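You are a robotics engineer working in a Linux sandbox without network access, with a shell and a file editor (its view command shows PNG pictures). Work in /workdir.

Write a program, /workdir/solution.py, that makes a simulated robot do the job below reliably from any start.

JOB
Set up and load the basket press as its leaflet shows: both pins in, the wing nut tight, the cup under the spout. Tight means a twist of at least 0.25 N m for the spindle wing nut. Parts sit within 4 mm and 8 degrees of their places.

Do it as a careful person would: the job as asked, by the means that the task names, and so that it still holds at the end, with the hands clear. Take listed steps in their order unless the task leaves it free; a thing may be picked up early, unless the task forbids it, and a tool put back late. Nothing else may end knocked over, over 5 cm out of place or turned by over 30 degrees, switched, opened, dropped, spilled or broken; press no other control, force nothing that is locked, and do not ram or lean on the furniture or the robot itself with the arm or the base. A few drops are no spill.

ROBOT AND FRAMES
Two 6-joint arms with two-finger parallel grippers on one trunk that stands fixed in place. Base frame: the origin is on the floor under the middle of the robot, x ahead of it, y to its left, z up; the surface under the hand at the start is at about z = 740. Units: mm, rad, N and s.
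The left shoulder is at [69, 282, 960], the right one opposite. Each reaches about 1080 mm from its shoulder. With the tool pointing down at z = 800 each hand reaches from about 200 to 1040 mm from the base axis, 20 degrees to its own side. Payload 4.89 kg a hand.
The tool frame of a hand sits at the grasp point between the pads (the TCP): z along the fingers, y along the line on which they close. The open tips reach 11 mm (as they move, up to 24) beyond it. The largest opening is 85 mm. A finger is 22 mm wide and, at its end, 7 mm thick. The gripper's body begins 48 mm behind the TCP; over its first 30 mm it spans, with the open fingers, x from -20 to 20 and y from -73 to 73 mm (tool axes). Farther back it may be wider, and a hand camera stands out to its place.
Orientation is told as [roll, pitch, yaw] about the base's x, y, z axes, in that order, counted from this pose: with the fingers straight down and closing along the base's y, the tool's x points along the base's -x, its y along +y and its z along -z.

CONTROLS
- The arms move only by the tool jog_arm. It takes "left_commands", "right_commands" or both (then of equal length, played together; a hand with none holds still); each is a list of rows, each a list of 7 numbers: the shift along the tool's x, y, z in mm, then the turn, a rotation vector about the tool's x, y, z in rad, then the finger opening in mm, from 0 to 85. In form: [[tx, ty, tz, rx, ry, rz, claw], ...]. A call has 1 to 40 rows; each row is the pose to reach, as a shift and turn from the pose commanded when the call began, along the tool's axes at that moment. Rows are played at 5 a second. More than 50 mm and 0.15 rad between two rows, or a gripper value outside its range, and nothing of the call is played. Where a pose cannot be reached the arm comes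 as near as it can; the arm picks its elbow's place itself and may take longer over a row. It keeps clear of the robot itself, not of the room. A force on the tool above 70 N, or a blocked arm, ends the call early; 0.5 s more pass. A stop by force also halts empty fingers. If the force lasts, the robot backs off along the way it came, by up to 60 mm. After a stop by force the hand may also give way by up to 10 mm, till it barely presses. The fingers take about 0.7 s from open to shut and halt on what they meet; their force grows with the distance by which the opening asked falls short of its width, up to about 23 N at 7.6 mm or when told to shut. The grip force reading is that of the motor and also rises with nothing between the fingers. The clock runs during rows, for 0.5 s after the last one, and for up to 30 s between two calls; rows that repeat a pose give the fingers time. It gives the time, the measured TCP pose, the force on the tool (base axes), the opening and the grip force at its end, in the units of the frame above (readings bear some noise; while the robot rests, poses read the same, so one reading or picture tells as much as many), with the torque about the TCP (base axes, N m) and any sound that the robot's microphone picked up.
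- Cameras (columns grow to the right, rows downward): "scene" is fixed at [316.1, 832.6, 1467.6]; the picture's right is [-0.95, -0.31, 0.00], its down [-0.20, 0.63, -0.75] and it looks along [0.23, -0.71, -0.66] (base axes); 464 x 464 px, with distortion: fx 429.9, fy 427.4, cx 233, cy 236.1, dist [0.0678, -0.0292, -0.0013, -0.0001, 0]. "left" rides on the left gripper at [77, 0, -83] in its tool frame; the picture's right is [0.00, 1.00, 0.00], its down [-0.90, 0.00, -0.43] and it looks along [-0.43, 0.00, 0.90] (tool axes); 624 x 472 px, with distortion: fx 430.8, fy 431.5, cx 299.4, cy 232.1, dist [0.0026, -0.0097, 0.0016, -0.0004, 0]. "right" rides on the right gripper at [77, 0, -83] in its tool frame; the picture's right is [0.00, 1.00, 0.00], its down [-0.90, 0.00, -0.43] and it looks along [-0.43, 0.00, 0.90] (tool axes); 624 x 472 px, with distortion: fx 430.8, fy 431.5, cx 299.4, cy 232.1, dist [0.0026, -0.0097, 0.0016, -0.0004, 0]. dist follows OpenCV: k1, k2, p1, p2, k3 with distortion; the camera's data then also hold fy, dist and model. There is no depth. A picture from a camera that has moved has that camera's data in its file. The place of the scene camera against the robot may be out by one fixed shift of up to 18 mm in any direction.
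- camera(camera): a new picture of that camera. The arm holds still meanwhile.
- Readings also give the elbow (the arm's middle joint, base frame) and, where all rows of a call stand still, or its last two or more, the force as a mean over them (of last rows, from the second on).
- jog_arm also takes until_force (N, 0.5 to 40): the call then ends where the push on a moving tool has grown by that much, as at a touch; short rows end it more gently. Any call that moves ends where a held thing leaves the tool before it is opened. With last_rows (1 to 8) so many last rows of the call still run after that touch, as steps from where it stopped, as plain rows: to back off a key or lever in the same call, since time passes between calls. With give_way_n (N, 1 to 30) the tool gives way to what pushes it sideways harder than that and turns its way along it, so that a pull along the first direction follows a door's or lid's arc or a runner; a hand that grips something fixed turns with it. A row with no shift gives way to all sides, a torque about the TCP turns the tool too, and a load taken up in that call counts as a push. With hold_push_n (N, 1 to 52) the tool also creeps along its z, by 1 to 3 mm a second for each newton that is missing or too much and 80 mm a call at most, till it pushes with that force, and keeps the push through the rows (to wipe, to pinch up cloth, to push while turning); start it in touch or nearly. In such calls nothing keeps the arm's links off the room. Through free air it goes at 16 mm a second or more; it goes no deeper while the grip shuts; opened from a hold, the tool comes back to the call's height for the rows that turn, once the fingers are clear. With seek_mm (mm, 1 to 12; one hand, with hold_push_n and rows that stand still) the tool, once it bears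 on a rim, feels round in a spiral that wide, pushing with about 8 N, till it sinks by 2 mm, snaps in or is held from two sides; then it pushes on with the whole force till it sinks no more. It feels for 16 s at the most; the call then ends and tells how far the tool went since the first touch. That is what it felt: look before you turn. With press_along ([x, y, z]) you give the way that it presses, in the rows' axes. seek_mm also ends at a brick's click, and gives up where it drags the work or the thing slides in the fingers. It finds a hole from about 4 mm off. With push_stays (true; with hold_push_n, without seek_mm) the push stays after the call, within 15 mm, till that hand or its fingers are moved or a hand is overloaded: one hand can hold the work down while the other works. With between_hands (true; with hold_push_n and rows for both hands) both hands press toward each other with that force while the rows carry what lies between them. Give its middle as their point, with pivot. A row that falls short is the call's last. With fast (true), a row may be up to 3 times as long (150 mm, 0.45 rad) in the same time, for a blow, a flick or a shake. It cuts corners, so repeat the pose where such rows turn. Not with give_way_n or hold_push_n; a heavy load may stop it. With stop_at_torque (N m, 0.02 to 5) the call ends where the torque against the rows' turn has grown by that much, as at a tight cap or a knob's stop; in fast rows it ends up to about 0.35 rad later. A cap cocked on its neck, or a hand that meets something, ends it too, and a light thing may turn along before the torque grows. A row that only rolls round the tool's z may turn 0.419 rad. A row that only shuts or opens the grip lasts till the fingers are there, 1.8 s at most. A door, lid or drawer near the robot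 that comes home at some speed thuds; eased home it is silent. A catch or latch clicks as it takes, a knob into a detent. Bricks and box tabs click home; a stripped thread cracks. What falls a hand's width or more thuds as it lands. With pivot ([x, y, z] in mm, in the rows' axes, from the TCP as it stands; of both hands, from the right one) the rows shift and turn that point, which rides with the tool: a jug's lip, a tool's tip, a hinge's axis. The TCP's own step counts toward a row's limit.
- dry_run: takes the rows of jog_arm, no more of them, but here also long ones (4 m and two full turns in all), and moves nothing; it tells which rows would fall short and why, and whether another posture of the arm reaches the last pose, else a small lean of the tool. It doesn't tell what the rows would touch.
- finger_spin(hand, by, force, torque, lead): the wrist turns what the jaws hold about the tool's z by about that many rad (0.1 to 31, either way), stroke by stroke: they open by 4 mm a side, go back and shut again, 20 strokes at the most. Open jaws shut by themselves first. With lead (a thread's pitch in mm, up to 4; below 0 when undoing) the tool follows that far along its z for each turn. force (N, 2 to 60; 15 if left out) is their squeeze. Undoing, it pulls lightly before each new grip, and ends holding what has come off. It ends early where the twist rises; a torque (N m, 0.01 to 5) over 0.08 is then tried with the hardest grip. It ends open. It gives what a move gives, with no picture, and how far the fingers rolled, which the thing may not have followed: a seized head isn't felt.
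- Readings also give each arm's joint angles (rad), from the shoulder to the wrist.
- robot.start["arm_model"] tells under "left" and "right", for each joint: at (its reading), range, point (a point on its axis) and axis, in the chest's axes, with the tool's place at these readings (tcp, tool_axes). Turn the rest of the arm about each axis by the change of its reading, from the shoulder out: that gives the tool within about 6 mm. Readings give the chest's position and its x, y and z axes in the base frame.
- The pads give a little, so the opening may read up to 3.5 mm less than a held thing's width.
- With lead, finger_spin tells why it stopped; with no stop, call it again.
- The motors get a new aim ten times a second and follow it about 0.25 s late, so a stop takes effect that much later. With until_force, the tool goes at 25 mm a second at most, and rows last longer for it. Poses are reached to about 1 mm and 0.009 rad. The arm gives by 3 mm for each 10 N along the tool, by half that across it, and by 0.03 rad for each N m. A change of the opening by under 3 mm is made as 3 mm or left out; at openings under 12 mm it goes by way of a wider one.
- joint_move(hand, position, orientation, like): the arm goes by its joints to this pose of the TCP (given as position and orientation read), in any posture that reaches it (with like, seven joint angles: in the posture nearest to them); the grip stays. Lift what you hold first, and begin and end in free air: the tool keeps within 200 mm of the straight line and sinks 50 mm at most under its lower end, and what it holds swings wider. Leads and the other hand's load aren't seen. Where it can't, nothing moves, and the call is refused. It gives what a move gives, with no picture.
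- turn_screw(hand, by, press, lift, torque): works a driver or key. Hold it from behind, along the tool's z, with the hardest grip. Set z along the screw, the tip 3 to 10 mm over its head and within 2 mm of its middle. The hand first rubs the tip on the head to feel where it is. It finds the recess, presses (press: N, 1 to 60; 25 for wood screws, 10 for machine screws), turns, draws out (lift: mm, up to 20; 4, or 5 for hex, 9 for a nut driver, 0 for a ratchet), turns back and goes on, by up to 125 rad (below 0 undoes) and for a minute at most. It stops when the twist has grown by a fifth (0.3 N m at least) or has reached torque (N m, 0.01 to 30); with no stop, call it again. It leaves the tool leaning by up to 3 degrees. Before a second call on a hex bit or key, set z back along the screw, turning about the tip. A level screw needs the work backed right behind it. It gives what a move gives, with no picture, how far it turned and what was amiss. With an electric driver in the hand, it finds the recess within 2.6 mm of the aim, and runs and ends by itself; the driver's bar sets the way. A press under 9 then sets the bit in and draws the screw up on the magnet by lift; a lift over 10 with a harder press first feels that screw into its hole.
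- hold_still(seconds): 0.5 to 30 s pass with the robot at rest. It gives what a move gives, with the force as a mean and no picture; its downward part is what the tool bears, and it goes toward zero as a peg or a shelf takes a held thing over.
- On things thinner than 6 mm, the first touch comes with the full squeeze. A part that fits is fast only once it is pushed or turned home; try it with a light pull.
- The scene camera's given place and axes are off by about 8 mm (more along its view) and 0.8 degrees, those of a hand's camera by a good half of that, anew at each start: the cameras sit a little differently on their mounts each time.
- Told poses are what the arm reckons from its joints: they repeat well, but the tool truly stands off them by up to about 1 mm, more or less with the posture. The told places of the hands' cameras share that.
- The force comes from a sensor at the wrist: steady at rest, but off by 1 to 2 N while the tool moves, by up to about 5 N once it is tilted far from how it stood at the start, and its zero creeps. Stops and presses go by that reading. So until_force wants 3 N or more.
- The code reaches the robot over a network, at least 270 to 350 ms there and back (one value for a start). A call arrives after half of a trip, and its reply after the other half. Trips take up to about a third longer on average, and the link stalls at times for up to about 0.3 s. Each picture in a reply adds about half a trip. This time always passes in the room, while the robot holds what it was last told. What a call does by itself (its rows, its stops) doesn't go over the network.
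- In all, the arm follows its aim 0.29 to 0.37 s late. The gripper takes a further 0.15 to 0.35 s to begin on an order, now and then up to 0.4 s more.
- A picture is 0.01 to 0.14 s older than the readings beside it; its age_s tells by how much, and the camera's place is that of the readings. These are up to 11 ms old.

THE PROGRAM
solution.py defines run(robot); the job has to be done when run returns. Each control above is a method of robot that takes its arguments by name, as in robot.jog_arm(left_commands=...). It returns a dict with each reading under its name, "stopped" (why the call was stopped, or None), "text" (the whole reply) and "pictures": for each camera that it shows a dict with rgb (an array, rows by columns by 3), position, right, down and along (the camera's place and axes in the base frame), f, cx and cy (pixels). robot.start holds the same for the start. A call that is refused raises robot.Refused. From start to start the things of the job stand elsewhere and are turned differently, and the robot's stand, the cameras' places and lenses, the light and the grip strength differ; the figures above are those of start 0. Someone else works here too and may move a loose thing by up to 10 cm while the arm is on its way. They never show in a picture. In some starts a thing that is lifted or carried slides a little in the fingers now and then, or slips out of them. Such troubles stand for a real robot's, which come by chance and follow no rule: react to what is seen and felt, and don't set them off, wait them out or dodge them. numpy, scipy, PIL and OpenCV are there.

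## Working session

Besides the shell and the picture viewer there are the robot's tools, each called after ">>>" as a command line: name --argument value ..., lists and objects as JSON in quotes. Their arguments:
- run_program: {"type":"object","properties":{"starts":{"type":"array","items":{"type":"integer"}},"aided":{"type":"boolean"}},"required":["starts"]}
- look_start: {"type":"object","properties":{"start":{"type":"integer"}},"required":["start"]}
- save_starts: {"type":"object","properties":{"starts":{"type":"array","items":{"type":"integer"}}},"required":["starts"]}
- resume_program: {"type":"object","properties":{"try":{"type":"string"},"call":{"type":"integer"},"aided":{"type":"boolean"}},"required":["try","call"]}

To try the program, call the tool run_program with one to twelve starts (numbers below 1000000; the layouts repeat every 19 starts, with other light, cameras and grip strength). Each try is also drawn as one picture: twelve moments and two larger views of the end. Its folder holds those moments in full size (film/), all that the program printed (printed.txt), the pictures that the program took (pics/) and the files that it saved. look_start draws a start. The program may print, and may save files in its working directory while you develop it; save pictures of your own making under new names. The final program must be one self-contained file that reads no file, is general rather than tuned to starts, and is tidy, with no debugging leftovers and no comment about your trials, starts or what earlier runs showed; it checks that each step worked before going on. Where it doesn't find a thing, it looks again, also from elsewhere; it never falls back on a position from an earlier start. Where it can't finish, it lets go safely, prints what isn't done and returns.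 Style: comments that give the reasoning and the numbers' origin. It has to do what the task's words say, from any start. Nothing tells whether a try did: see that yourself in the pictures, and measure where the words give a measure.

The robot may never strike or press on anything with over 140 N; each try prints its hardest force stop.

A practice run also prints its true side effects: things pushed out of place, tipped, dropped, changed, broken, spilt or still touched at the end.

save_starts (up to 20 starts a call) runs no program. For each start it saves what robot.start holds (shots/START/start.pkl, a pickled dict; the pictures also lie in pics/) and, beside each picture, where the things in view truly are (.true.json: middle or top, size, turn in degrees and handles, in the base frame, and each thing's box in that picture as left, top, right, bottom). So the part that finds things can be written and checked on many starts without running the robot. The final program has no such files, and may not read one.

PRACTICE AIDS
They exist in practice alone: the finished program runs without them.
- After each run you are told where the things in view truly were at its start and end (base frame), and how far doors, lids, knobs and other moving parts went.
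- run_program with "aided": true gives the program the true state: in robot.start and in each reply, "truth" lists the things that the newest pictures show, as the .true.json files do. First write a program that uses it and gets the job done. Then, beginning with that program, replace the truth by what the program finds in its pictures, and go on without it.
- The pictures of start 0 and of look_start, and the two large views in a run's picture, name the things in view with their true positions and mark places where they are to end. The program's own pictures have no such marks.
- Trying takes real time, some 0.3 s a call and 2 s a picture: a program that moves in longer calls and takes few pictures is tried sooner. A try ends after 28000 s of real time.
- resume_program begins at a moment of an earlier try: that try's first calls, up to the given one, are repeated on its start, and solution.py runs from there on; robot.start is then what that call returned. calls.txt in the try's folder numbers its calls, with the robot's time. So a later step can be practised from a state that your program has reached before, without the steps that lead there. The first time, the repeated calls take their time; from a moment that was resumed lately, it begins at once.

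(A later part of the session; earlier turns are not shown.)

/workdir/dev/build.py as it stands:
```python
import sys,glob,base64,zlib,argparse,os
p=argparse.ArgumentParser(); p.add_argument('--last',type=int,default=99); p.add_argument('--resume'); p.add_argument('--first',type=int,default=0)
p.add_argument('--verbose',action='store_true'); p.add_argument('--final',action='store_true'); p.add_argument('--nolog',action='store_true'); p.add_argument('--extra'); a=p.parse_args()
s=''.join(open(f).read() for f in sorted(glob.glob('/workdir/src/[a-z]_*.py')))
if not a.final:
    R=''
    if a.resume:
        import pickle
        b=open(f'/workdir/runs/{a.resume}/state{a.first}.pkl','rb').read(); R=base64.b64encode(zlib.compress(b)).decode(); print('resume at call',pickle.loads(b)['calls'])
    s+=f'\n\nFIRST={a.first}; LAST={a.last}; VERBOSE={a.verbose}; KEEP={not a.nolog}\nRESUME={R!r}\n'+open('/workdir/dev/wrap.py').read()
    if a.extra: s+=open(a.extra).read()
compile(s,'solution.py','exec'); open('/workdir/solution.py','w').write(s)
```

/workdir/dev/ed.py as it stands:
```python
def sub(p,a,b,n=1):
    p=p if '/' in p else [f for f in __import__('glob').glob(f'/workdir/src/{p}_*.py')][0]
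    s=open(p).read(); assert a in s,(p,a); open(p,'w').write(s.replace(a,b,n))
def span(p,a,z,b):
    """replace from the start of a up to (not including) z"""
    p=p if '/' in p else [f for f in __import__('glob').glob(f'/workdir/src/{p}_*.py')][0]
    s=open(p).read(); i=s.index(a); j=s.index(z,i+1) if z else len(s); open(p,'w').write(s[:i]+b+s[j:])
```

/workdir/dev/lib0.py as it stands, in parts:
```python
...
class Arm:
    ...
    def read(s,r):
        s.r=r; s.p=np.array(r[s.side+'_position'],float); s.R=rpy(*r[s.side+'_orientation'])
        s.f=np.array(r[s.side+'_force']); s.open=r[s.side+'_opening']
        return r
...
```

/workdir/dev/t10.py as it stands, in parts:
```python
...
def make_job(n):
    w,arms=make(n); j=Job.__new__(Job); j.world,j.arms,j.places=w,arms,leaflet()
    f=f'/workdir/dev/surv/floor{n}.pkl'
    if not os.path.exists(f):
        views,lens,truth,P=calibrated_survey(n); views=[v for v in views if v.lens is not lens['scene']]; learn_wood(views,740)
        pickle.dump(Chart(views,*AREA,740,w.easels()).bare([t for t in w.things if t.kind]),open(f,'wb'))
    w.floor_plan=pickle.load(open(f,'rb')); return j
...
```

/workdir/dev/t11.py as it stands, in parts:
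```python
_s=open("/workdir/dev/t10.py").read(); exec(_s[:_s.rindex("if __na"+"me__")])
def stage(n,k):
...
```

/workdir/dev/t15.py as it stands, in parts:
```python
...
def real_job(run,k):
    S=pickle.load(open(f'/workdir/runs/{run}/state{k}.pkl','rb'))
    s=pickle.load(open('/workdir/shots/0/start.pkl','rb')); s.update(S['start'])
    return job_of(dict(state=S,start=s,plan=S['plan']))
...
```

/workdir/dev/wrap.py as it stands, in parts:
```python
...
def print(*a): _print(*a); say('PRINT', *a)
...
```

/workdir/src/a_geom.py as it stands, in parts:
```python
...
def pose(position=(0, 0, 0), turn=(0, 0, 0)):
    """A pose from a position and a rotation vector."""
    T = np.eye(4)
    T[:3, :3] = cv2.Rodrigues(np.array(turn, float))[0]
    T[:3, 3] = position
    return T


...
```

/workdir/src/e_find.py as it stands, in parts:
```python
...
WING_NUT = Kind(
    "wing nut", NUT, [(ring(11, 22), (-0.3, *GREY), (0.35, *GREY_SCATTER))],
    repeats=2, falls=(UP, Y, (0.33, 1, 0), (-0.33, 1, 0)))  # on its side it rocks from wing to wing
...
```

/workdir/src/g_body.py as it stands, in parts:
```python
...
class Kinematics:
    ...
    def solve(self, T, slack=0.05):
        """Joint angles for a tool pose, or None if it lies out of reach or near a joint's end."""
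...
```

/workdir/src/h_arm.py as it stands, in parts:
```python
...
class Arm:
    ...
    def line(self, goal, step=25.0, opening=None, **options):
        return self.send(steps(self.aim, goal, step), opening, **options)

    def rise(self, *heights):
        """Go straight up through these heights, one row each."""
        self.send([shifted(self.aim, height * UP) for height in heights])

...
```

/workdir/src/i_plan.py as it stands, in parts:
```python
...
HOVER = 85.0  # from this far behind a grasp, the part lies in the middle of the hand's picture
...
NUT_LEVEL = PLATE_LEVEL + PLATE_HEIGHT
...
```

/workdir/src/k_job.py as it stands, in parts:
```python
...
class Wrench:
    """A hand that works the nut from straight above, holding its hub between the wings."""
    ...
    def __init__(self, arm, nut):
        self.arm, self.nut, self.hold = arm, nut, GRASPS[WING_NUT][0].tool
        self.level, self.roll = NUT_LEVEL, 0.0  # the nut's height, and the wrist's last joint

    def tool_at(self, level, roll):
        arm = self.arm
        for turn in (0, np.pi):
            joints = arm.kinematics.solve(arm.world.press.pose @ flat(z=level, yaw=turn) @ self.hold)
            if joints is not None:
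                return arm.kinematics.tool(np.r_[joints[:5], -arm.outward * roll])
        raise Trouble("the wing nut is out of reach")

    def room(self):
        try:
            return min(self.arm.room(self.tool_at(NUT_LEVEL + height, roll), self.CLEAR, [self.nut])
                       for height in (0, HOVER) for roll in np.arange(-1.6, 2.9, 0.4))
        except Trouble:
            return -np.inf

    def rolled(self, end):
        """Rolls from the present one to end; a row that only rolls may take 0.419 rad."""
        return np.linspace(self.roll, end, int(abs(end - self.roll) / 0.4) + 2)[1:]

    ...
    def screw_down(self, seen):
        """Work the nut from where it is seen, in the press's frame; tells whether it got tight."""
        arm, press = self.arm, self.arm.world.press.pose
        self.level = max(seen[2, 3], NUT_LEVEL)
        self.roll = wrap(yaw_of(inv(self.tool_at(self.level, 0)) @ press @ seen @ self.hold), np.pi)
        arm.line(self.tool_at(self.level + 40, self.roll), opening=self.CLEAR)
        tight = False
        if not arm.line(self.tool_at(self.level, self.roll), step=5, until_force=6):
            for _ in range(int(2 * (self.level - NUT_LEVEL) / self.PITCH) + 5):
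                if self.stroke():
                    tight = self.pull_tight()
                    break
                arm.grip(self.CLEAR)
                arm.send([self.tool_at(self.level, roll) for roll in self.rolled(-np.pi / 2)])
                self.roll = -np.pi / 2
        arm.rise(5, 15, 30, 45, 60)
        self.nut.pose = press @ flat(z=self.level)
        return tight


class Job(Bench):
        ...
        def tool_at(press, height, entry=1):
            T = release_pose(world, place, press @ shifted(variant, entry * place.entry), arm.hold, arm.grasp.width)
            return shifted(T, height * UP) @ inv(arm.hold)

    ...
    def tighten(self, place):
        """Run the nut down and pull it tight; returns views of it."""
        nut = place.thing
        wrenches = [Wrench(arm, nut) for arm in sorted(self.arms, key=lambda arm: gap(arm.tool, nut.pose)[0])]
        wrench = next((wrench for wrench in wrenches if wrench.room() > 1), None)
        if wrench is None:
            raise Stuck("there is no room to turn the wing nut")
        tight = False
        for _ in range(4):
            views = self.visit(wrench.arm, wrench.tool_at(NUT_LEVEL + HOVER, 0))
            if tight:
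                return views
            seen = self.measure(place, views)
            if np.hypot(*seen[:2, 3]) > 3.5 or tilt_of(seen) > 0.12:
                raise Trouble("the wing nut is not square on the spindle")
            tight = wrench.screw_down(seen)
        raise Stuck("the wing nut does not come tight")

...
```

```bash
cd /workdir; grep -v "\] fit\|\] find" runs/031_start100/trace.txt | sed -n '/===== 11/,$p' | cut -c1-220; cat > /tmp/b2.py <<'EOF'
_s=open("/workdir/dev/t15.py").read(); exec(_s[:_s.rindex("if __na"+"me__")])
job=real_job('031_start100',11); w=job.world
nut=next(t for t in w.things if t.kind is WING_NUT)
for arm in job.arms:
    wr=Wrench(arm,nut)
    for h in (0,HOVER):
        try:
            print(arm.side,h,[round(arm.room(wr.tool_at(NUT_LEVEL+h,r),68,[nut]),1) for r in np.arange(-1.6,2.9,.4)], arm.kinematics.solve(wr.tool_at(NUT_LEVEL+h,0)))
        except Trouble as t: print(arm.side,h,t)
EOF
python /tmp/b2.py; cat dev/t10.py
```

```text
[313 818s] ===== 11 wing nut real 773s
[313 818s] choose wing nut: bring at [ 815. -258. 752.] right w28.4 cost 0.07 lean 12 G [ 1.74 0. 30.8 ] [ -0. -168. -0.] (0.2s)
[315 822s] see_again [ 815.06 -257.94 751.71] (0.0s)
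[320 832s] see_hold [ 814.87 -258.27 841.88] slide [ 0.64 -0.12 -0.25] [-0.32 -0.19 0.6 ] (0.1s)
[320 832s] take opening 28.0 squeeze 44.0 force [ 0.1 0.4 -2.2] (0.2s)
[322 839s] see_hold [836.92 -37.9 965.79] slide [ 1.63 -0.03 0.56] [-0.72 -0.37 1.77] (0.1s)
[325 843s] see_hold [835.83 -39.26 952.78] slide [1.58 0.25 0.53] [-1.18 -0.29 2.75] (0.1s)
[327 847s] touch_down -1.39 force [-1.2 -0.6 4.5] (0.0s)
[327 847s] seat wing nut True (0.0s)
[330 853s] PRINT Stopped: there is no room to turn the wing nut
[340 883s] slide_easel now [ 867.81 -656.14 740.31] goal [ 868.61 -659.54 740. ] ((3.504888702711219), (0.0010940483006902349)) (0.7s)
[341 888s] PRINT Not done: wing nut, cup
[341 888s] end, real 825s cpu 94s
left 0 the wing nut is out of reach
left 85.0 the wing nut is out of reach
right 0 [np.float64(21.1), np.float64(21.1), np.float64(21.0), np.float64(20.8), np.float64(21.0), np.float64(21.3), np.float64(21.5), np.float64(21.2), np.float64(21.1), np.float64(21.1), np.float64(20.9), np.float64(20.6)] [ 0.3   1.02  0.53  1.55  1.57 -0.  ]
right 85.0 the wing nut is out of reach
from_t9=open("/workdir/dev/t9.py").read(); exec(from_t9[:from_t9.rindex("if __na"+"me__")])
def make_job(n):
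    w,arms=make(n); j=Job.__new__(Job); j.world,j.arms,j.places=w,arms,leaflet()
    f=f'/workdir/dev/surv/floor{n}.pkl'
    if not os.path.exists(f):
        views,lens,truth,P=calibrated_survey(n); views=[v for v in views if v.lens is not lens['scene']]; learn_wood(views,740)
        pickle.dump(Chart(views,*AREA,740,w.easels()).bare([t for t in w.things if t.kind]),open(f,'wb'))
    w.floor_plan=pickle.load(open(f,'rb')); return j
if __name__=='__main__':
  for n in map(int,sys.argv[1:]):
    j=make_job(n); P=j.world.press.pose; line=f'{n}:'; t0=time.time()
    for pl in j.places:
        line+=f" {pl.name.split()[-1][:3]}:"
        if pl.drop: j.aim_beside_twin(pl,False)
        for k in range(4):
            t1=time.time()
            try: m,t,d=j.choose(pl)
            except Trouble: t=[t for t in j.world.things if t.kind is pl.kind and not t.place][-1]; line+=f'STUCK{t.middle.round()}'; T=P@pl.pose; break
            if time.time()-t1>10: line+=f'[{time.time()-t1:.0f}s]'
            if m==j.drag: line+=f'{d[0].side[0]}drag{d[2].round()}>'; t.pose=shifted(t.pose,d[2]); continue
            arm,g,T=d[:3]
            line+=f"{arm.side[0]}{taking_cost(arm,t,g):.1f}/{np.degrees(slant_of(t.pose@g.tool)):.0f}"
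            if m==j.bring: break
            t.pose=T; line+='>'
        t.place=pl; t.pose=T; pl.thing=t
    print(line,round(time.time()-t0),flush=True)
```

```bash
cd /workdir; cat > /tmp/e1.py <<'EOF'
exec(open('/workdir/dev/ed.py').read())
sub('k','''        self.level, self.roll = NUT_LEVEL, 0.0  # the nut's height, and the wrist's last joint
''','''        self.level, self.roll = NUT_LEVEL, 0.0  # the nut's height, and the wrist's last joint
        # The highest level from which the hand can come; far out, the elbow gets straight below the usual hover.
        self.top = max(filter(self.has_room, NUT_LEVEL + np.arange(HOVER, 20, -10)), default=None)
''')
span('k','    def room(self):','    def rolled(','''    def has_room(self, top):
        """Whether the hand can turn freely on the nut, and at a level above it."""
        try:
            return all(self.arm.room(self.tool_at(height, roll), self.CLEAR, [self.nut]) > 1
                       for height in (top, NUT_LEVEL) for roll in np.arange(-1.6, 2.9, 0.4))
        except Trouble:
            return False

''')
sub('k','arm.line(self.tool_at(self.level + 40, self.roll), opening=self.CLEAR)','arm.line(self.tool_at(min(self.level + 40, self.top), self.roll), opening=self.CLEAR)')
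sub('k','        arm.rise(5, 15, 30, 45, 60)\n','        arm.line(self.tool_at(self.top, self.roll), step=12)\n')
sub('k','''        wrench = next((wrench for wrench in wrenches if wrench.room() > 1), None)
''','''        wrench = max((wrench for wrench in wrenches if wrench.top), key=lambda wrench: wrench.top, default=None)
''')
sub('k','wrench.tool_at(NUT_LEVEL + HOVER, 0))','wrench.tool_at(wrench.top, 0))')
EOF
python /tmp/e1.py; cat > /tmp/b3.py <<'EOF'
_s=open("/workdir/dev/t10.py").read(); exec(_s[:_s.rindex("if __na"+"me__")])
for n in range(19):
    j=make_job(n); nut=next(t for t in j.world.things if t.kind is WING_NUT)
    print(n,j.world.press.pose[:2,3].round(),[(w.top and round(w.top-NUT_LEVEL)) for w in (Wrench(a,nut) for a in j.arms)])
EOF
python /tmp/b3.py
```

```text
0 [635.  61.] [85, 85]
1 [636. -40.] [85, 85]
2 [765. -59.] [85, 85]
3 [635. 110.] [85, 85]
4 [636.  10.] [85, 85]
5 [834. -40.] [None, 55]
6 [634.  11.] [85, 85]
7 [635.  59.] [85, 85]
8 [636. 109.] [85, 85]
9 [633. 111.] [85, 85]
10 [685.   9.] [85, 85]
11 [735.  60.] [85, 85]
12 [736. 110.] [85, 65]
13 [686. 110.] [85, 85]
14 [685. 109.] [85, 85]
15 [636.  10.] [85, 85]
16 [686.  61.] [85, 85]
17 [635.  60.] [85, 85]
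18 [636. -41.] [85, 85]
```

```bash
cd /workdir; python dev/build.py --resume 031_start100 --first 11
```

```text
resume at call 313
```

>>> resume_program --try "031_start100" --call 313

```text
start 100: the program ran to its end; ended at 1079 s after 112 calls; force stops 0; side effects: ws leaflet was pushed out of place; picture: runs/032_start100/film.png
truly, at the start (base frame, mm): black-hooped basket half middle [901.0, 182.0, 776.0], turned -91.0 degrees; silver-hooped basket half middle [804.0, 161.0, 776.0], turned 89.0 degrees; basket pin middle [925.0, -477.0, 747.0], turned -149.0 degrees; mash bag middle [662.0, 130.0, 766.0], turned -62.0 degrees; half-moon board middle [638.0, -33.0, 747.0], turned -17.0 degrees; press block middle [753.0, -263.0, 753.0], turned 173.0 degrees; basket pin middle [851.0, -191.0, 747.0], turned -82.0 degrees; mash bag middle [719.0, 272.0, 766.0], turned -99.0 degrees; half-moon board middle [625.0, -339.0, 747.0], turned -10.0 degrees; press block middle [641.0, -194.0, 753.0], turned 144.0 degrees; thrust plate middle [826.0, -375.0, 751.0], turned -63.0 degrees; must cup middle [642.0, 270.0, 761.0], turned 78.0 degrees; spindle wing nut middle [814.0, -258.0, 752.0], turned -132.0 degrees
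truly, at the end (base frame, mm): black-hooped basket half middle [862.0, -40.0, 842.0], turned -90.0 degrees; silver-hooped basket half middle [809.0, -40.0, 842.0], turned 90.0 degrees; basket pin middle [836.0, 37.0, 860.0], turned 26.0 degrees; mash bag middle [810.0, -40.0, 832.0], turned 89.0 degrees; half-moon board middle [860.0, -41.0, 865.0], turned -91.0 degrees; press block middle [835.0, -59.0, 885.0], turned -90.0 degrees; basket pin middle [836.0, -117.0, 860.0], turned 135.0 degrees; half-moon board middle [808.0, -41.0, 865.0], turned 91.0 degrees; press block middle [835.0, -21.0, 885.0], turned 90.0 degrees; thrust plate middle [834.0, -40.0, 909.0], turned -23.0 degrees; must cup middle [718.0, -40.0, 769.0], turned 152.0 degrees; spindle wing nut middle [835.0, -40.0, 932.0], turned 46.0 degrees
The press is set up and loaded.
```

```bash
cd /workdir; python dev/build.py
```

```text
(no output)
```

>>> run_program --starts '[102,103,104,107,109]' --aided true

```text
start 102: the program ran to its end; ended at 1454 s after 530 calls; force stops 0; side effects: none; picture: runs/033_start102/film.png
truly, at the start (base frame, mm): black-hooped basket half middle [663.0, 368.0, 776.0], turned -15.0 degrees; silver-hooped basket half middle [592.0, 210.0, 776.0], turned 138.0 degrees; basket pin middle [704.0, -344.0, 747.0], turned 171.0 degrees; mash bag middle [417.0, 171.0, 766.0], turned -60.0 degrees; half-moon board middle [412.0, -15.0, 747.0], turned 74.0 degrees; press block middle [806.0, -354.0, 753.0], turned -108.0 degrees; basket pin middle [559.0, -142.0, 747.0], turned -86.0 degrees; mash bag middle [410.0, 327.0, 766.0], turned -85.0 degrees; half-moon board middle [368.0, -206.0, 747.0], turned 146.0 degrees; press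 block middle [571.0, -287.0, 753.0], turned -55.0 degrees; thrust plate middle [687.0, -82.0, 751.0], turned -134.0 degrees; must cup middle [521.0, 357.0, 761.0], turned 38.0 degrees; spindle wing nut middle [822.0, -233.0, 752.0], turned -143.0 degrees; pin block middle [715.0, -255.0, 751.0], turned -90.0 degrees
truly, at the end (base frame, mm): black-hooped basket half middle [662.0, 60.0, 842.0], turned -90.0 degrees; silver-hooped basket half middle [609.0, 60.0, 842.0], turned 90.0 degrees; basket pin middle [635.0, 136.0, 860.0], turned -26.0 degrees; half-moon board middle [661.0, 61.0, 865.0], turned -92.0 degrees; press block middle [635.0, 79.0, 885.0], turned 90.0 degrees; basket pin middle [635.0, -18.0, 860.0], turned -142.0 degrees; mash bag middle [611.0, 59.0, 832.0], turned 90.0 degrees; half-moon board middle [609.0, 59.0, 865.0], turned 90.0 degrees; press block middle [635.0, 39.0, 885.0], turned -90.0 degrees; thrust plate middle [635.0, 61.0, 909.0], turned -140.0 degrees; must cup middle [519.0, 60.0, 769.0], turned 110.0 degrees; spindle wing nut middle [635.0, 60.0, 932.0], turned -29.0 degrees; siphon leaflet middle [571.0, -560.0, 873.0], turned 90.0 degrees; filter plate middle [475.0, 650.0, 746.0], turned -90.0 degrees; thrust collar middle [495.0, 525.0, 744.0], turned -90.0 degrees
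second pin: the pin slipped out of the fingers
back mash bag: the mash bag slipped out of the fingers
wing nut: the wing nut slipped out of the fingers
cup: the cup slipped out of the fingers
cup: the cup slipped out of the fingers
The press is set up and loaded.

start 103: the program ran to its end; ended at 1568 s after 549 calls; force stops 0; side effects: none; picture: runs/033_start103/film.png
truly, at the start (base frame, mm): black-hooped basket half middle [718.0, 295.0, 776.0], turned -92.0 degrees; silver-hooped basket half middle [567.0, 341.0, 776.0], turned -95.0 degrees; basket pin middle [712.0, -60.0, 747.0], turned 119.0 degrees; mash bag middle [430.0, 347.0, 766.0], turned -137.0 degrees; half-moon board middle [431.0, 238.0, 747.0], turned -9.0 degrees; press block middle [454.0, 41.0, 753.0], turned -10.0 degrees; basket pin middle [759.0, -292.0, 747.0], turned 91.0 degrees; mash bag middle [392.0, 509.0, 766.0], turned -4.0 degrees; half-moon board middle [322.0, -73.0, 747.0], turned 86.0 degrees; press block middle [824.0, -301.0, 753.0], turned 169.0 degrees; thrust plate middle [380.0, 65.0, 751.0], turned -89.0 degrees; must cup middle [643.0, 480.0, 761.0], turned -109.0 degrees; spindle wing nut middle [597.0, -148.0, 752.0], turned 109.0 degrees; press leaflet middle [870.0, 76.0, 873.0], turned -90.0 degrees
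truly, at the end (base frame, mm): black-hooped basket half middle [662.0, 110.0, 842.0], turned -90.0 degrees; silver-hooped basket half middle [610.0, 110.0, 842.0], turned 90.0 degrees; basket pin middle [636.0, 33.0, 860.0], turned -172.0 degrees; half-moon board middle [609.0, 110.0, 865.0], turned 91.0 degrees; press block middle [634.0, 90.0, 885.0], turned 90.0 degrees; basket pin middle [636.0, 187.0, 860.0], turned -79.0 degrees; mash bag middle [612.0, 110.0, 832.0], turned 92.0 degrees; half-moon board middle [660.0, 111.0, 865.0], turned -89.0 degrees; press block middle [634.0, 130.0, 885.0], turned 91.0 degrees; thrust plate middle [635.0, 109.0, 909.0], turned -89.0 degrees; must cup middle [520.0, 110.0, 769.0], turned -33.0 degrees; spindle wing nut middle [635.0, 110.0, 932.0], turned 14.0 degrees; siphon leaflet middle [571.0, -510.0, 873.0], turned 90.0 degrees; thrust collar middle [495.0, 575.0, 744.0], turned -90.0 degrees; filter plate middle [475.0, 700.0, 746.0], turned -90.0 degrees
first pin: the pin slipped out of the fingers
second pin: the pin slipped out of the fingers
front mash bag: the mash bag does not lie in the fingers as it should
front mash bag: the mash bag slipped out of the fingers
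The press is set up and loaded.

start 104: the program ran to its end; ended at 1598 s after 538 calls; force stops 0; side effects: none; picture: runs/033_start104/film.png
truly, at the start (base frame, mm): black-hooped basket half middle [698.0, 323.0, 776.0], turned -91.0 degrees; silver-hooped basket half middle [364.0, 429.0, 776.0], turned -40.0 degrees; basket pin middle [537.0, -16.0, 747.0], turned 78.0 degrees; mash bag middle [579.0, 301.0, 766.0], turned -120.0 degrees; half-moon board middle [426.0, 259.0, 747.0], turned -58.0 degrees; press block middle [396.0, -11.0, 753.0], turned -120.0 degrees; basket pin middle [818.0, -183.0, 747.0], turned -49.0 degrees; mash bag middle [540.0, 466.0, 766.0], turned -94.0 degrees; half-moon board middle [600.0, -191.0, 747.0], turned 26.0 degrees; press block middle [649.0, -95.0, 753.0], turned -108.0 degrees; thrust plate middle [807.0, -293.0, 751.0], turned -126.0 degrees; must cup middle [759.0, 464.0, 761.0], turned -94.0 degrees; spindle wing nut middle [500.0, -114.0, 752.0], turned -179.0 degrees; pin block middle [715.0, -205.0, 751.0], turned -90.0 degrees; press leaflet middle [864.0, 84.0, 873.0], turned -88.0 degrees; siphon leaflet middle [571.0, -510.0, 873.0], turned 90.0 degrees
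truly, at the end (base frame, mm): black-hooped basket half middle [661.0, 110.0, 842.0], turned -90.0 degrees; silver-hooped basket half middle [609.0, 110.0, 842.0], turned 90.0 degrees; mash bag middle [611.0, 110.0, 832.0], turned 89.0 degrees; press block middle [634.0, 89.0, 885.0], turned -90.0 degrees; half-moon board middle [610.0, 109.0, 865.0], turned 89.0 degrees; press block middle [635.0, 129.0, 885.0], turned -90.0 degrees; must cup middle [518.0, 109.0, 769.0], turned 163.0 degrees; siphon leaflet middle [571.0, -510.0, 873.0], turned 90.0 degrees; thrust collar middle [495.0, 575.0, 744.0], turned -90.0 degrees; filter plate middle [475.0, 700.0, 746.0], turned -90.0 degrees
wing nut: the wing nut slipped out of the fingers
cup: the cup does not lie in the fingers as it should
cup: the cup slipped out of the fingers
cup: the cup is not where it had been
cup: the cup is not where it had been
The press is set up and loaded.

start 107: the program ran to its end; ended at 1195 s after 460 calls; force stops 0; side effects: none; picture: runs/033_start107/film.png
truly, at the start (base frame, mm): black-hooped basket half middle [890.0, 473.0, 776.0], turned -177.0 degrees; silver-hooped basket half middle [753.0, 281.0, 776.0], turned -170.0 degrees; basket pin middle [659.0, -232.0, 747.0], turned 13.0 degrees; mash bag middle [492.0, 203.0, 766.0], turned -101.0 degrees; half-moon board middle [644.0, -69.0, 747.0], turned 178.0 degrees; press block middle [481.0, 60.0, 753.0], turned -28.0 degrees; basket pin middle [812.0, -23.0, 747.0], turned 109.0 degrees; mash bag middle [596.0, 280.0, 766.0], turned -60.0 degrees; half-moon board middle [484.0, -260.0, 747.0], turned -50.0 degrees; press block middle [527.0, -56.0, 753.0], turned -27.0 degrees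; thrust plate middle [821.0, -104.0, 751.0], turned -113.0 degrees; must cup middle [649.0, 424.0, 761.0], turned 161.0 degrees; spindle wing nut middle [944.0, -166.0, 752.0], turned -114.0 degrees; pin block middle [815.0, -205.0, 751.0], turned -90.0 degrees
truly, at the end (base frame, mm): black-hooped basket half middle [761.0, 110.0, 842.0], turned -90.0 degrees; silver-hooped basket half middle [709.0, 110.0, 842.0], turned 90.0 degrees; basket pin middle [735.0, 187.0, 860.0], turned 8.0 degrees; mash bag middle [711.0, 111.0, 832.0], turned 91.0 degrees; half-moon board middle [708.0, 109.0, 865.0], turned 92.0 degrees; press block middle [735.0, 89.0, 885.0], turned 90.0 degrees; basket pin middle [735.0, 33.0, 860.0], turned -10.0 degrees; half-moon board middle [762.0, 111.0, 865.0], turned -88.0 degrees; press block middle [735.0, 129.0, 885.0], turned -90.0 degrees; thrust plate middle [735.0, 109.0, 909.0], turned -112.0 degrees; must cup middle [619.0, 110.0, 769.0], turned 162.0 degrees; spindle wing nut middle [735.0, 110.0, 932.0], turned 147.0 degrees
first pin: the pin has swung in the fingers
The press is set up and loaded.

start 109: the program ran to its end; ended at 1287 s after 473 calls; force stops 0; side effects: none; picture: runs/033_start109/film.png
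truly, at the start (base frame, mm): black-hooped basket half middle [386.0, 358.0, 776.0], turned 86.0 degrees; silver-hooped basket half middle [633.0, 301.0, 776.0], turned 144.0 degrees; basket pin middle [514.0, -34.0, 747.0], turned 63.0 degrees; mash bag middle [592.0, 460.0, 766.0], turned 73.0 degrees; half-moon board middle [504.0, -141.0, 747.0], turned 82.0 degrees; press block middle [695.0, -40.0, 753.0], turned -70.0 degrees; basket pin middle [548.0, -293.0, 746.0], turned 25.0 degrees; mash bag middle [413.0, 142.0, 766.0], turned 68.0 degrees; half-moon board middle [407.0, 2.0, 747.0], turned 131.0 degrees; press block middle [667.0, -136.0, 753.0], turned 101.0 degrees; thrust plate middle [635.0, -220.0, 751.0], turned 41.0 degrees; must cup middle [695.0, 490.0, 761.0], turned 170.0 degrees; spindle wing nut middle [938.0, -223.0, 752.0], turned -150.0 degrees; pin block middle [765.0, -205.0, 751.0], turned -90.0 degrees
truly, at the end (base frame, mm): black-hooped basket half middle [711.0, 110.0, 842.0], turned -90.0 degrees; silver-hooped basket half middle [659.0, 109.0, 842.0], turned 90.0 degrees; basket pin middle [685.0, 33.0, 860.0], turned -161.0 degrees; mash bag middle [661.0, 108.0, 832.0], turned 91.0 degrees; half-moon board middle [712.0, 111.0, 865.0], turned -89.0 degrees; press block middle [685.0, 87.0, 885.0], turned 90.0 degrees; basket pin middle [685.0, 187.0, 860.0], turned 6.0 degrees; half-moon board middle [660.0, 111.0, 865.0], turned 90.0 degrees; press block middle [685.0, 129.0, 885.0], turned 90.0 degrees; thrust plate middle [685.0, 110.0, 909.0], turned 33.0 degrees; must cup middle [569.0, 110.0, 769.0], turned -116.0 degrees; spindle wing nut middle [685.0, 110.0, 932.0], turned 153.0 degrees; siphon leaflet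 middle [597.0, -521.0, 873.0], turned 102.0 degrees; thrust collar middle [545.0, 575.0, 744.0], turned -90.0 degrees; filter plate middle [525.0, 700.0, 746.0], turned -90.0 degrees
first pin: the pin cannot be set down as it is held
second pin: the pin needs another grasp
back mash bag: the mash bag slipped out of the fingers
front mash bag: the mash bag is not where it had been
The press is set up and loaded.
```

```bash
cd /workdir; cat dev/ends.py | head -40; python dev/leant.py 033; python - <<'EOF'
import pickle,numpy as np
s,L=pickle.load(open('/workdir/runs/033_start109/log.pkl','rb'))
last=None
for i,(n,k,r) in enumerate(L):
    if n=='camera':
        e=[(t['centre'],t['yaw'],t['tilt']) for t in r['truth'] if 'siphon leaflet' in t['name']]
        if e and e!=last: print(i+1,r['clock'] if 'clock' in r else '',e); last=e
        if e: j=i+1
s,L=pickle.load(open('/workdir/runs/033_start104/log.pkl','rb'))
for i,(n,k,r) in enumerate(L):
    if n=='camera' and i>440:
        e=[(t['name'][-5:],t['centre']) for t in r['truth'] if t['name'] in('basket pin','spindle wing nut','thrust plate')]
        if e: lastp=(i,e)
print(lastp)
EOF
```

```text
# true end errors of the parts, from aided logs
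import pickle,glob,sys,re,numpy as np
def ends(run):
    tr=open(run+'/trace.txt').read()
    m=re.findall(r'calibrate \d+ sup \S+ \[\s*(\S+)\s+(\S+)\s+\S+\s*\] \[\s*\S+\s+\S+\s+(\S+?)\s*\]',tr)
    if not m: return None
    px,py,yaw=map(float,m[-1]); px,py=round(px/5)*5,round(py/5)*5; yaw=round(yaw/90)*90
    start,log=pickle.load(open(run+'/log.pkl','rb')); last={}
    c,s=np.cos(np.radians(yaw)),np.sin(np.radians(yaw))
    for name,k,rep in log:
        if name!='camera': continue
        for t in rep.get('truth') or []:
            d=np.array(t['centre'])-(px,py,0); d=np.array([c*d[0]+s*d[1],-s*d[0]+c*d[1],d[2]])
            for key,z in(('mash bag',832),('half-moon',865)):
                if key in t['name'] and abs(d[2]-z)<4 and np.hypot(*d[:2])<45:
                    sg=np.sign(d[0]); last[key,sg]=(sg*d[0]-26,sg*d[1],(t['yaw']-yaw+90+90)%180-90,d[2]-z,t['tilt'])
    return last
if __name__=='__main__':
    A={}
    for pat in sys.argv[1:]:
        for run in sorted(glob.glob(f'/workdir/runs/{pat}*')):
            try: e=ends(run)
            except Exception as x: continue
            if e:
                print(run[-11:],' | '.join(f"{k[0][:4]}{'+' if k[1]>0 else '-'} {v[0]:3.0f} {v[1]:3.0f} {v[2]:3.0f}deg" for k,v in sorted(e.items(),reverse=True)))
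                for k,v in e.items(): A.setdefault(k,[]).append(v)
    for k,v in A.items(): print(k,np.mean(v,0).round(1),np.std(v,0).round(1))
   33_start102 356 ['heard thud'] right [ 799.2 -155.2  942.2] [ 0.17  0.75  1.04  1.8   1.58 -0.31] ball [ 796.84 -153.75 1144.88   48.  ] 142.1
   33_start102 461 ['heard thud'] right [509.   71.8 872.9] [0.69 0.52 1.68 2.33 1.74 0.88] ball [ 476.22  -93.83 1096.31   49.  ] 226.4
33_start102 least (16.3, 127, 49)
   33_start103 118 ['heard thud'] right [555.5 -58.8 869.3] [ 0.33  0.59  1.48  1.68  1.37 -2.4 ] ball [ 571.94 -237.25 1146.85   54.  ] 112.1
   33_start103 183 ['heard thud'] left [552.3 -76.2 858.1] [ 0.55  0.74  1.24  1.71  1.43 -2.65] ball [ 613.65  -79.95 1050.35   48.  ] 196.1
33_start103 least (8.4, 172, 49)
   33_start104 388 ['heard thud'] left [758.5 464.5 875.5] [-0.33  0.62  1.45  2.    1.38 -1.89] ball [ 758.57  505.85 1073.72   48.  ] 156.8
33_start104 least (6.7, 107, 50)
33_start107 least (8.6, 342, 54)
   33_start109 185 ['heard thud'] left [687.8 360.2 966.7] [-0.12  0.42  1.49  1.8   1.56  0.04] ball [ 710.49  365.53 1167.29   48.  ] 291.6
33_start109 least (44.8, 378, 54)
3  [([597.0, -521.0, 873.0], 102.0, 0)]
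(536, [('t pin', [635.0, 187.0, 860.0]), ('t pin', [635.0, 33.0, 860.0]), ('plate', [635.0, 109.0, 909.0]), ('g nut', [635.0, 110.0, 932.0])])
```

```bash
cd /workdir; grep -v "\] fit\|\] find" runs/033_start104/trace.txt | sed -n '/===== 12/,$p' | cut -c1-200
```

```text
[382 978s] ===== 12 cup real 1051s
[382 978s] choose cup: bring at [758. 464. 761.] left w47 cost 0.07 lean 12 G [ 0. 1.27 45.55] [120.95 120.95 -12.71] (3.0s)
[384 985s] see_again [758.32 464.18 760.84] ERR [-0.7 0.2 -0.2] TRUE [759.0, 464.0, 761.0] yaw -94.0 tilt 0 (0.0s)
[388 996s] jog_arm left 8 {} [758.5 464.5 875.5] F [ 0.9 -0.7 -1.4] T [ 0.08 0.13 -0.01] op 31.2 1.6 stopped in row 8 (left hand): the held thing left the tool; the comman heard: thud
[389 996s] PRINT cup: the cup does not lie in the fingers as it should
[390 1004s] PRINT cup: the cup slipped out of the fingers
[402 1054s] see_again [ 714.76 -205.36 751.05] ERR [ 80.8 -294.4 -133.9] TRUE [634.0, 89.0, 885.0] yaw -90.0 tilt 0 (0.1s)
[402 1054s] climb cup 5v 1936 spots score 0.18 [701.62 167.67 804.6 ] (2.3s)
[408 1078s] climb cup 7v 3175 spots score 0.23 [790.02 209.78 775.23] (3.1s)
[408 1078s] climb cup 7v 1 spots score 0.14 [713.1 136.8 797.91] (3.1s)
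[408 1078s] climb cup 7v 3175 spots score 0.26 [788.45 206.26 772.46] (2.9s)
[408 1078s] climb cup 7v 1 spots score 0.14 [712.49 136.34 796.6 ] (2.9s)
[408 1078s] identify cup q 0.14 [717. 139.36 795.96] tilt 102 (14.3s)
[408 1078s] examine cup [701.62 167.67 804.6 ] missing 1 last [634.57 110.01 919.44] [ 0.03 -0.01 18.97] ERR [-0.4 0. -1.2] TRUE [635.0, 110.0, 932.0] yaw 19.0 tilt 0 (16.6s)
[408 1078s] climb cup 5v 1273 spots score 0.15 [715.09 78.95 794.9 ] (2.1s)
[415 1121s] climb cup 5v 2526 spots score 0.31 [802.76 61.62 783.54] (2.2s)
[415 1121s] climb cup 5v 1 spots score 0.20 [778.47 100.29 792.93] (2.1s)
[415 1121s] climb cup 5v 2526 spots score 0.29 [803.09 61.23 786.85] (2.1s)
[415 1121s] climb cup 5v 1 spots score 0.12 [769.6 99.32 821.92] (2.1s)
[415 1121s] identify cup q 0.29 [776.74 101.51 799.64] tilt 92 (10.9s)
[415 1121s] examine cup [715.09 78.95 794.9 ] missing 1 last [634.57 110.01 919.44] [ 0.03 -0.01 18.97] ERR [-0.4 0. -1.2] TRUE [635.0, 110.0, 932.0] yaw 19.0 tilt 0 (12.8s)
[415 1121s] climb cup 5v 848 spots score 0.13 [643.16 119.83 958.28] (2.3s)
[421 1152s] climb cup 6v 1187 spots score 0.23 [736.38 116.32 927.88] (2.8s)
[421 1152s] climb cup 6v 1 spots score 0.14 [637.46 118.64 938.26] (2.7s)
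[421 1152s] climb cup 6v 1187 spots score 0.18 [737.26 129.07 913.42] (2.8s)
[421 1152s] climb cup 6v 1 spots score 0.14 [638.95 118.98 951.05] (2.7s)
[421 1152s] identify cup q 0.31 [739.04 114.81 926.79] tilt 60 (13.3s)
[421 1152s] examine cup [643.16 119.83 958.28] missing 0 last [721.05 114.63 916.46] [-0.29 60.14 0.51] ERR [ -22. -334.2 165.8] TRUE [761.0, 449.0, 761.0] yaw -111.0 tilt 0 (16.6s)
[421 1152s] review [529.74 -80.28 841.81] (56.4s)
[421 1152s] choose cup: bring at [739. 115. 927.] left w47 cost 1.05 lean 12 G [-5.69 0. 44.72] [ 0. 132. -0.] (0.3s)
[425 1178s] PRINT cup: the cup is not where it had been
[436 1213s] see_again [ 714.7 -205.23 751.06] ERR [ 80.7 -294.2 -133.9] TRUE [634.0, 89.0, 885.0] yaw -90.0 tilt 0 (0.1s)
[436 1213s] climb cup 5v 1869 spots score 0.13 [621.46 111.94 939.18] (2.1s)
[443 1243s] climb cup 6v 1420 spots score 0.18 [703.85 126.08 974.65] (2.6s)
[443 1243s] climb cup 6v 1 spots score 0.14 [624.32 111.45 935.38] (2.5s)
[443 1243s] climb cup 6v 1420 spots score 0.20 [691.7 171.27 970.05] (2.5s)
[443 1243s] climb cup 6v 1 spots score 0.15 [621.42 111.84 938.14] (2.6s)
[443 1243s] identify cup q 0.34 [696.8 170.76 969.77] tilt 95 (12.2s)
[443 1243s] examine cup [621.46 111.94 939.18] missing 0 last [693.35 191.15 971.45] [ 65.22 77.2 -60.16] ERR [ -64.2 -278.2 208.8] TRUE [761.0, 449.0, 761.0] yaw -111.0 tilt 0 (14.7s)
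[443 1243s] review [739.04 114.81 926.79] (19.5s)
[443 1243s] choose cup: bring at [697. 171. 970.] right w47 cost 0.59 lean 59 G [-4.69 0. 46.05] [ 0. 144. -0.] (0.2s)
[448 1274s] PRINT cup: the cup is not where it had been
[461 1327s] climb cup 5v 2121 spots score 0.14 [626.03 111.83 942.94] (2.4s)
[468 1350s] climb cup 5v 666 spots score 0.14 [641.07 115.78 951.75] (2.3s)
[468 1350s] climb cup 5v 1 spots score 0.14 [635.5 117.13 944.11] (2.3s)
[468 1350s] climb cup 5v 666 spots score 0.15 [634.66 116.99 944.11] (2.3s)
[468 1350s] climb cup 5v 1 spots score 0.15 [635.19 117.03 943.75] (2.4s)
[468 1350s] identify cup q 0.22 [634.55 117.13 943.98] tilt 88 (11.6s)
[468 1350s] examine cup [626.03 111.83 942.94] missing 1 last [634.57 110.01 919.44] [ 0.03 -0.01 18.97] ERR [-0.4 0. -1.2] TRUE [635.0, 110.0, 932.0] yaw 19.0 tilt 0 (14.1s)
[468 1350s] climb cup 5v 1547 spots score 0.14 [653.73 34.75 890.92] (2.3s)
[474 1381s] climb cup 8v 1560 spots score 0.17 [734.48 99.69 891.71] (3.6s)
[474 1381s] climb cup 8v 1 spots score 0.10 [657.91 31.95 889.04] (3.2s)
[474 1381s] climb cup 8v 1560 spots score 0.20 [720.61 66.1 907.8 ] (3.2s)
[474 1381s] climb cup 8v 1 spots score 0.10 [670.8 34.83 885.78] (3.2s)
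[474 1381s] identify cup q 0.23 [717.96 67.69 910.87] tilt 51 (15.2s)
[474 1381s] examine cup [653.73 34.75 890.92] missing 1 last [634.57 110.01 919.44] [ 0.03 -0.01 18.97] ERR [-0.4 0. -1.2] TRUE [635.0, 110.0, 932.0] yaw 19.0 tilt 0 (17.9s)
[474 1381s] climb cup 5v 1046 spots score 0.12 [559.53 63.09 825.85] (2.2s)
[510 1504s] see_again [ 714.78 -205.69 750.99] ERR [ 80.8 -294.7 -134. ] TRUE [634.0, 89.0, 885.0] yaw -90.0 tilt 0 (0.2s)
[510 1504s] climb cup 22v 8095 spots score 0.49 [764.66 450.67 766.85] (8.8s)
[517 1543s] climb cup 5v 4077 spots score 0.62 [760.88 448.58 761.28] (2.1s)
[517 1543s] identify cup q 0.63 [760.79 448.68 760.83] tilt 0 (3.9s)
[517 1543s] examine cup [764.66 450.67 766.85] missing 0 last [760.79 448.68 740.08] [-0. 0. 86.82] ERR [-0.2 -0.3 -0.2] TRUE [761.0, 449.0, 761.0] yaw -111.0 tilt 0 (4.9s)
[517 1543s] review [696.8 170.76 969.77] (65.5s)
[517 1543s] choose cup: bring at [761. 449. 761.] left w47 cost 0.07 lean 12 G [-1.27 0. 45.55] [ 0. 168. -0.] (2.6s)
[519 1556s] see_again [760.65 449.14 760.84] ERR [-0.4 0.1 -0.2] TRUE [761.0, 449.0, 761.0] yaw -111.0 tilt 0 (0.0s)
[524 1566s] see_hold [760.47 448.32 850.51] slide [0.68 0.66 0.52] [0.07 0.37 0.14] ERR [-0.5 0.3 -0.5] TRUE [761.0, 448.0, 851.0] yaw -110.0 tilt 0 (0.1s)
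[524 1566s] take opening 46.4 squeeze 31.6 force [ 0.1 0.1 -0.8] (0.2s)
[526 1573s] see_hold [501.19 110.38 842.45] slide [0.83 0.05 0.62] [-0.16 0.28 0.22] ERR [ 0.2 0.4 -0.6] TRUE [501.0, 110.0, 843.0] yaw 163.0 tilt 0 (0.1s)
[529 1578s] see_hold [503.36 109.63 774.99] slide [ 0.92 -0.18 0.7 ] [-0.4 0.41 0.32] ERR [ 0.4 -0.4 -0. ] TRUE [503.0, 110.0, 775.0] yaw 163.0 tilt 0 (0.1s)
[533 1586s] jog_arm left 5 {'until_force': 4} [517.3 109.2 793.6] F [ 0.2 0. -0.1] T [-0.01 -0.02 0.02] op 46.4 31.3 stopped in row 5 (left hand): the force on the tool changed by as much
[533 1586s] touch_down -0.32 force [ 0.2 0. -0.1] (0.0s)
[533 1586s] seat cup True (0.0s)
[537 1592s] measure cup [-0.55 -0.75 0.14] [ 0.02 -0.02 0.02] err 0.9mm 0.0deg ERR [-0.4 -0.1 -0. ] TRUE [518.0, 109.0, 769.0] yaw 163.0 tilt 0 (0.2s)
[537 1592s] sits cup True (0.2s)
[538 1598s] PRINT The press is set up and loaded.
[538 1598s] end, real 1791s cpu 250s
```

```bash
cd /workdir; for s in 102 103 107 109; do echo == $s; grep "PRINT\|examine\|identify\|review\|choose.*\(move_over\|pass_over\|drag\|make_way\)\|slide \(left\|right\)" runs/033_start$s/trace.txt | cut -c1-210; done
```

```text
== 102
[114 330s] choose second pin: move_over at [ 706. -344. 747.] right w14 cost 0.05 lean 10 G [-20.76 0. 11.97] [ 0. 100. 0.] (3.5s)
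[140 398s] PRINT second pin: the pin slipped out of the fingers
[160 470s] identify pin q 0.48 [ 463.82 -116.88 746.97] tilt 90 (3.2s)
[160 470s] examine pin [ 465.19 -116.04 747.77] missing 0 last [ 470.93 -115.05 746.97] [-11.35 89.48 11.35] ERR [ 0.8 0.1 -0. ] TRUE [463.0, -117.0, 747.0] yaw 104.0 tilt 90 (5.0s)
[160 470s] review [542.45 -94.57 859.65] (10.3s)
[188 551s] PRINT back mash bag: the mash bag slipped out of the fingers
[206 610s] identify mash bag q 0.44 [409.04 343.48 766.07] tilt 0 (3.1s)
[206 610s] examine mash bag [408.55 343.73 766.94] missing 0 last [383.79 341.23 740.07] [0. 0. 5.1] ERR [1. 0.5 0.1] TRUE [408.0, 343.0, 766.0] yaw -85.0 tilt 0 (4.1s)
[206 610s] review [410.29 327.28 844.97] (9.1s)
[228 670s] slide left shift [ 2.51 3.34 -0. ] lean 0 (0.1s)
[356 965s] PRINT wing nut: the wing nut slipped out of the fingers
[374 1025s] identify wing nut q 0.65 [ 815.42 -195.9 751.47] tilt 0 (3.6s)
[374 1025s] examine wing nut [ 815.49 -196.28 752.08] missing 0 last [ 815.42 -195.9 740.07] [ 0. 0. -150.13] ERR [ 0.4 1.1 -0.5] TRUE [815.0, -197.0, 752.0] yaw -150.0 tilt 0 (5.5s)
[374 1025s] review [ 799.22 -154.56 923.97] (10.6s)
[461 1244s] PRINT cup: the cup slipped out of the fingers
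[481 1326s] identify cup q 0.43 [414.55 444.35 761.74] tilt 88 (3.3s)
[481 1326s] examine cup [423.54 447.75 772.79] missing 0 last [403.32 426.92 760.92] [-43.49 79.76 45.23] ERR [ 0.5 0.4 -1.3] TRUE [414.0, 444.0, 763.0] yaw 153.0 tilt 87 (4.2s)
[481 1326s] review [509.13 71.14 847.58] (9.9s)
[489 1346s] PRINT cup: the cup slipped out of the fingers
[507 1398s] identify cup q 0.42 [394.5 529.75 762.21] tilt 87 (3.8s)
[507 1398s] examine cup [396.04 531.56 769.8 ] missing 0 last [400.99 510.08 761.11] [-79.91 57.78 84.23] ERR [ 0.5 0.8 -0.8] TRUE [394.0, 529.0, 763.0] yaw -161.0 tilt 87 (4.9s)
[507 1398s] review [414.62 444.45 853.01] (9.5s)
[530 1454s] PRINT The press is set up and loaded.
== 103
[91 278s] choose first pin: move_over at [712. -61. 747.] left w14 cost 0.00 lean 0 G [-19.22 0. 10. ] [ 0. 90. 0.] (10.2s)
[118 363s] PRINT first pin: the pin slipped out of the fingers
[138 439s] identify pin q 0.43 [520.79 -61.22 746.97] tilt 90 (4.1s)
[138 439s] examine pin [522.32 -61.1 747.26] missing 0 last [528.06 -62.33 746.97] [ 6.84 89.81 -6.84] ERR [-1.2 -0.2 -0. ] TRUE [522.0, -61.0, 747.0] yaw 81.0 tilt 90 (6.1s)
[138 439s] review [534.68 -51.82 849.62] (11.3s)
[159 502s] choose second pin: move_over at [ 758. -293. 747.] right w14 cost 0.05 lean 10 G [-20.76 0. 11.97] [ 0. 100. 0.] (3.4s)
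[183 566s] PRINT second pin: the pin slipped out of the fingers
[202 646s] identify pin q 0.42 [462.78 -72.11 746.97] tilt 90 (2.9s)
[202 646s] examine pin [464.38 -71.83 747.42] missing 0 last [470.13 -72.39 746.97] [ 1.69 89.99 -1.69] ERR [-1.2 -0.1 -0. ] TRUE [464.0, -72.0, 747.0] yaw 88.0 tilt 90 (4.6s)
[202 646s] review [530.28 -76.69 836.71] (9.8s)
[246 766s] slide left shift [ 0.35 -3.94 -0. ] lean 0 (0.1s)
[256 785s] PRINT front mash bag: the mash bag does not lie in the fingers as it should
[257 794s] PRINT front mash bag: the mash bag slipped out of the fingers
[269 834s] examine mash bag [659.66 109.73 832.85] missing 1 last [635.85 186.76 866.5 ] [ -0.01 -0.02 -135.08] ERR [-0.1 -0.2 -0.9] TRUE [636.0, 187.0, 860.0] yaw -79.0 tilt 0 (0.1s)
[275 862s] identify mash bag q 0.00 [658.28 114.74 766.07] tilt 0 (15.6s)
[275 862s] examine mash bag [646.9 98.05 851.65] missing 1 last [635.85 186.76 866.5 ] [ -0.01 -0.02 -135.08] ERR [-0.1 -0.2 -0.9] TRUE [636.0, 187.0, 860.0] yaw -79.0 tilt 0 (17.7s)
[275 862s] examine mash bag [652.71 141.15 852.55] missing 1 last [635.85 186.76 866.5 ] [ -0.01 -0.02 -135.08] ERR [-0.1 -0.2 -0.9] TRUE [636.0, 187.0, 860.0] yaw -79.0 tilt 0 (0.1s)
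[318 1029s] identify mash bag q 0.43 [393.79 503.2 766.07] tilt 0 (3.2s)
[318 1029s] examine mash bag [393.46 502.57 766.48] missing 0 last [393.94 477.85 740.07] [ 0. 0. 90.32] ERR [0.8 0.2 0.1] TRUE [393.0, 503.0, 766.0] yaw 1.0 tilt 0 (4.2s)
[318 1029s] review [489.62 -80.55 846.37] (57.8s)
[549 1568s] PRINT The press is set up and loaded.
== 107
[91 276s] choose first pin: move_over at [814. -22. 747.] left w14 cost 0.00 lean 0 G [-19.22 0. 10. ] [ 0. 90. 0.] (8.9s)
[119 359s] PRINT first pin: the pin has swung in the fingers
[146 422s] choose second pin: move_over at [ 659. -232. 747.] left w14 cost 0.05 lean 10 G [-20.76 0. 8.03] [ 0. 80. 0.] (4.7s)
[246 691s] slide left shift [-3.13 -2.3 -0. ] lean 0 (0.2s)
[252 708s] slide left shift [-4.49 -1.32 0. ] lean 0 (0.1s)
[258 724s] slide left shift [-3.69 -1.52 0. ] lean 0 (0.1s)
[338 894s] choose wing nut: move_over at [ 945. -165. 751.] right w7.6 cost 0.62 lean 12 G [-29.74 0. 36.48] [ 0. 168. 0.] (8.9s)
[460 1195s] PRINT The press is set up and loaded.
== 109
[108 322s] PRINT first pin: the pin cannot be set down as it is held
[136 397s] choose second pin: move_over at [ 549. -292. 747.] left w5.8 cost 0.65 lean 24 G [-21.44 0. -31.27] [ 0. 66. -0.] (3.3s)
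[140 415s] PRINT second pin: the pin needs another grasp
[140 415s] choose second pin: move_over at [ 549. -292. 746.] left w14 cost 0.82 lean 24 G [-23.67 0. -4.67] [ 0. 74.14 -0. ] (2.6s)
[185 533s] PRINT back mash bag: the mash bag slipped out of the fingers
[204 600s] identify mash bag q 0.49 [657.46 377.2 766.04] tilt 0 (4.5s)
[204 600s] examine mash bag [657.16 377.26 766.61] missing 0 last [667.15 353.77 740.04] [ 0. -0. 112.46] ERR [0.5 0.2 0. ] TRUE [657.0, 377.0, 766.0] yaw 23.0 tilt 0 (6.5s)
[204 600s] review [662.91 358.45 935.88] (11.7s)
[227 669s] slide left shift [ 0.45 -3.9 -0. ] lean 0 (0.1s)
[232 677s] PRINT front mash bag: the mash bag is not where it had been
[250 739s] identify mash bag q 0.52 [687.76 331.63 766.04] tilt 0 (3.8s)
[250 739s] examine mash bag [687.37 331.08 766.47] missing 0 last [696.95 308.01 740.04] [ -0. 0. 111.26] ERR [-0.2 -0.4 0. ] TRUE [688.0, 332.0, 766.0] yaw 21.0 tilt 0 (5.5s)
[250 739s] review [657.46 377.2 766.04] (10.0s)
[473 1287s] PRINT The press is set up and loaded.
```

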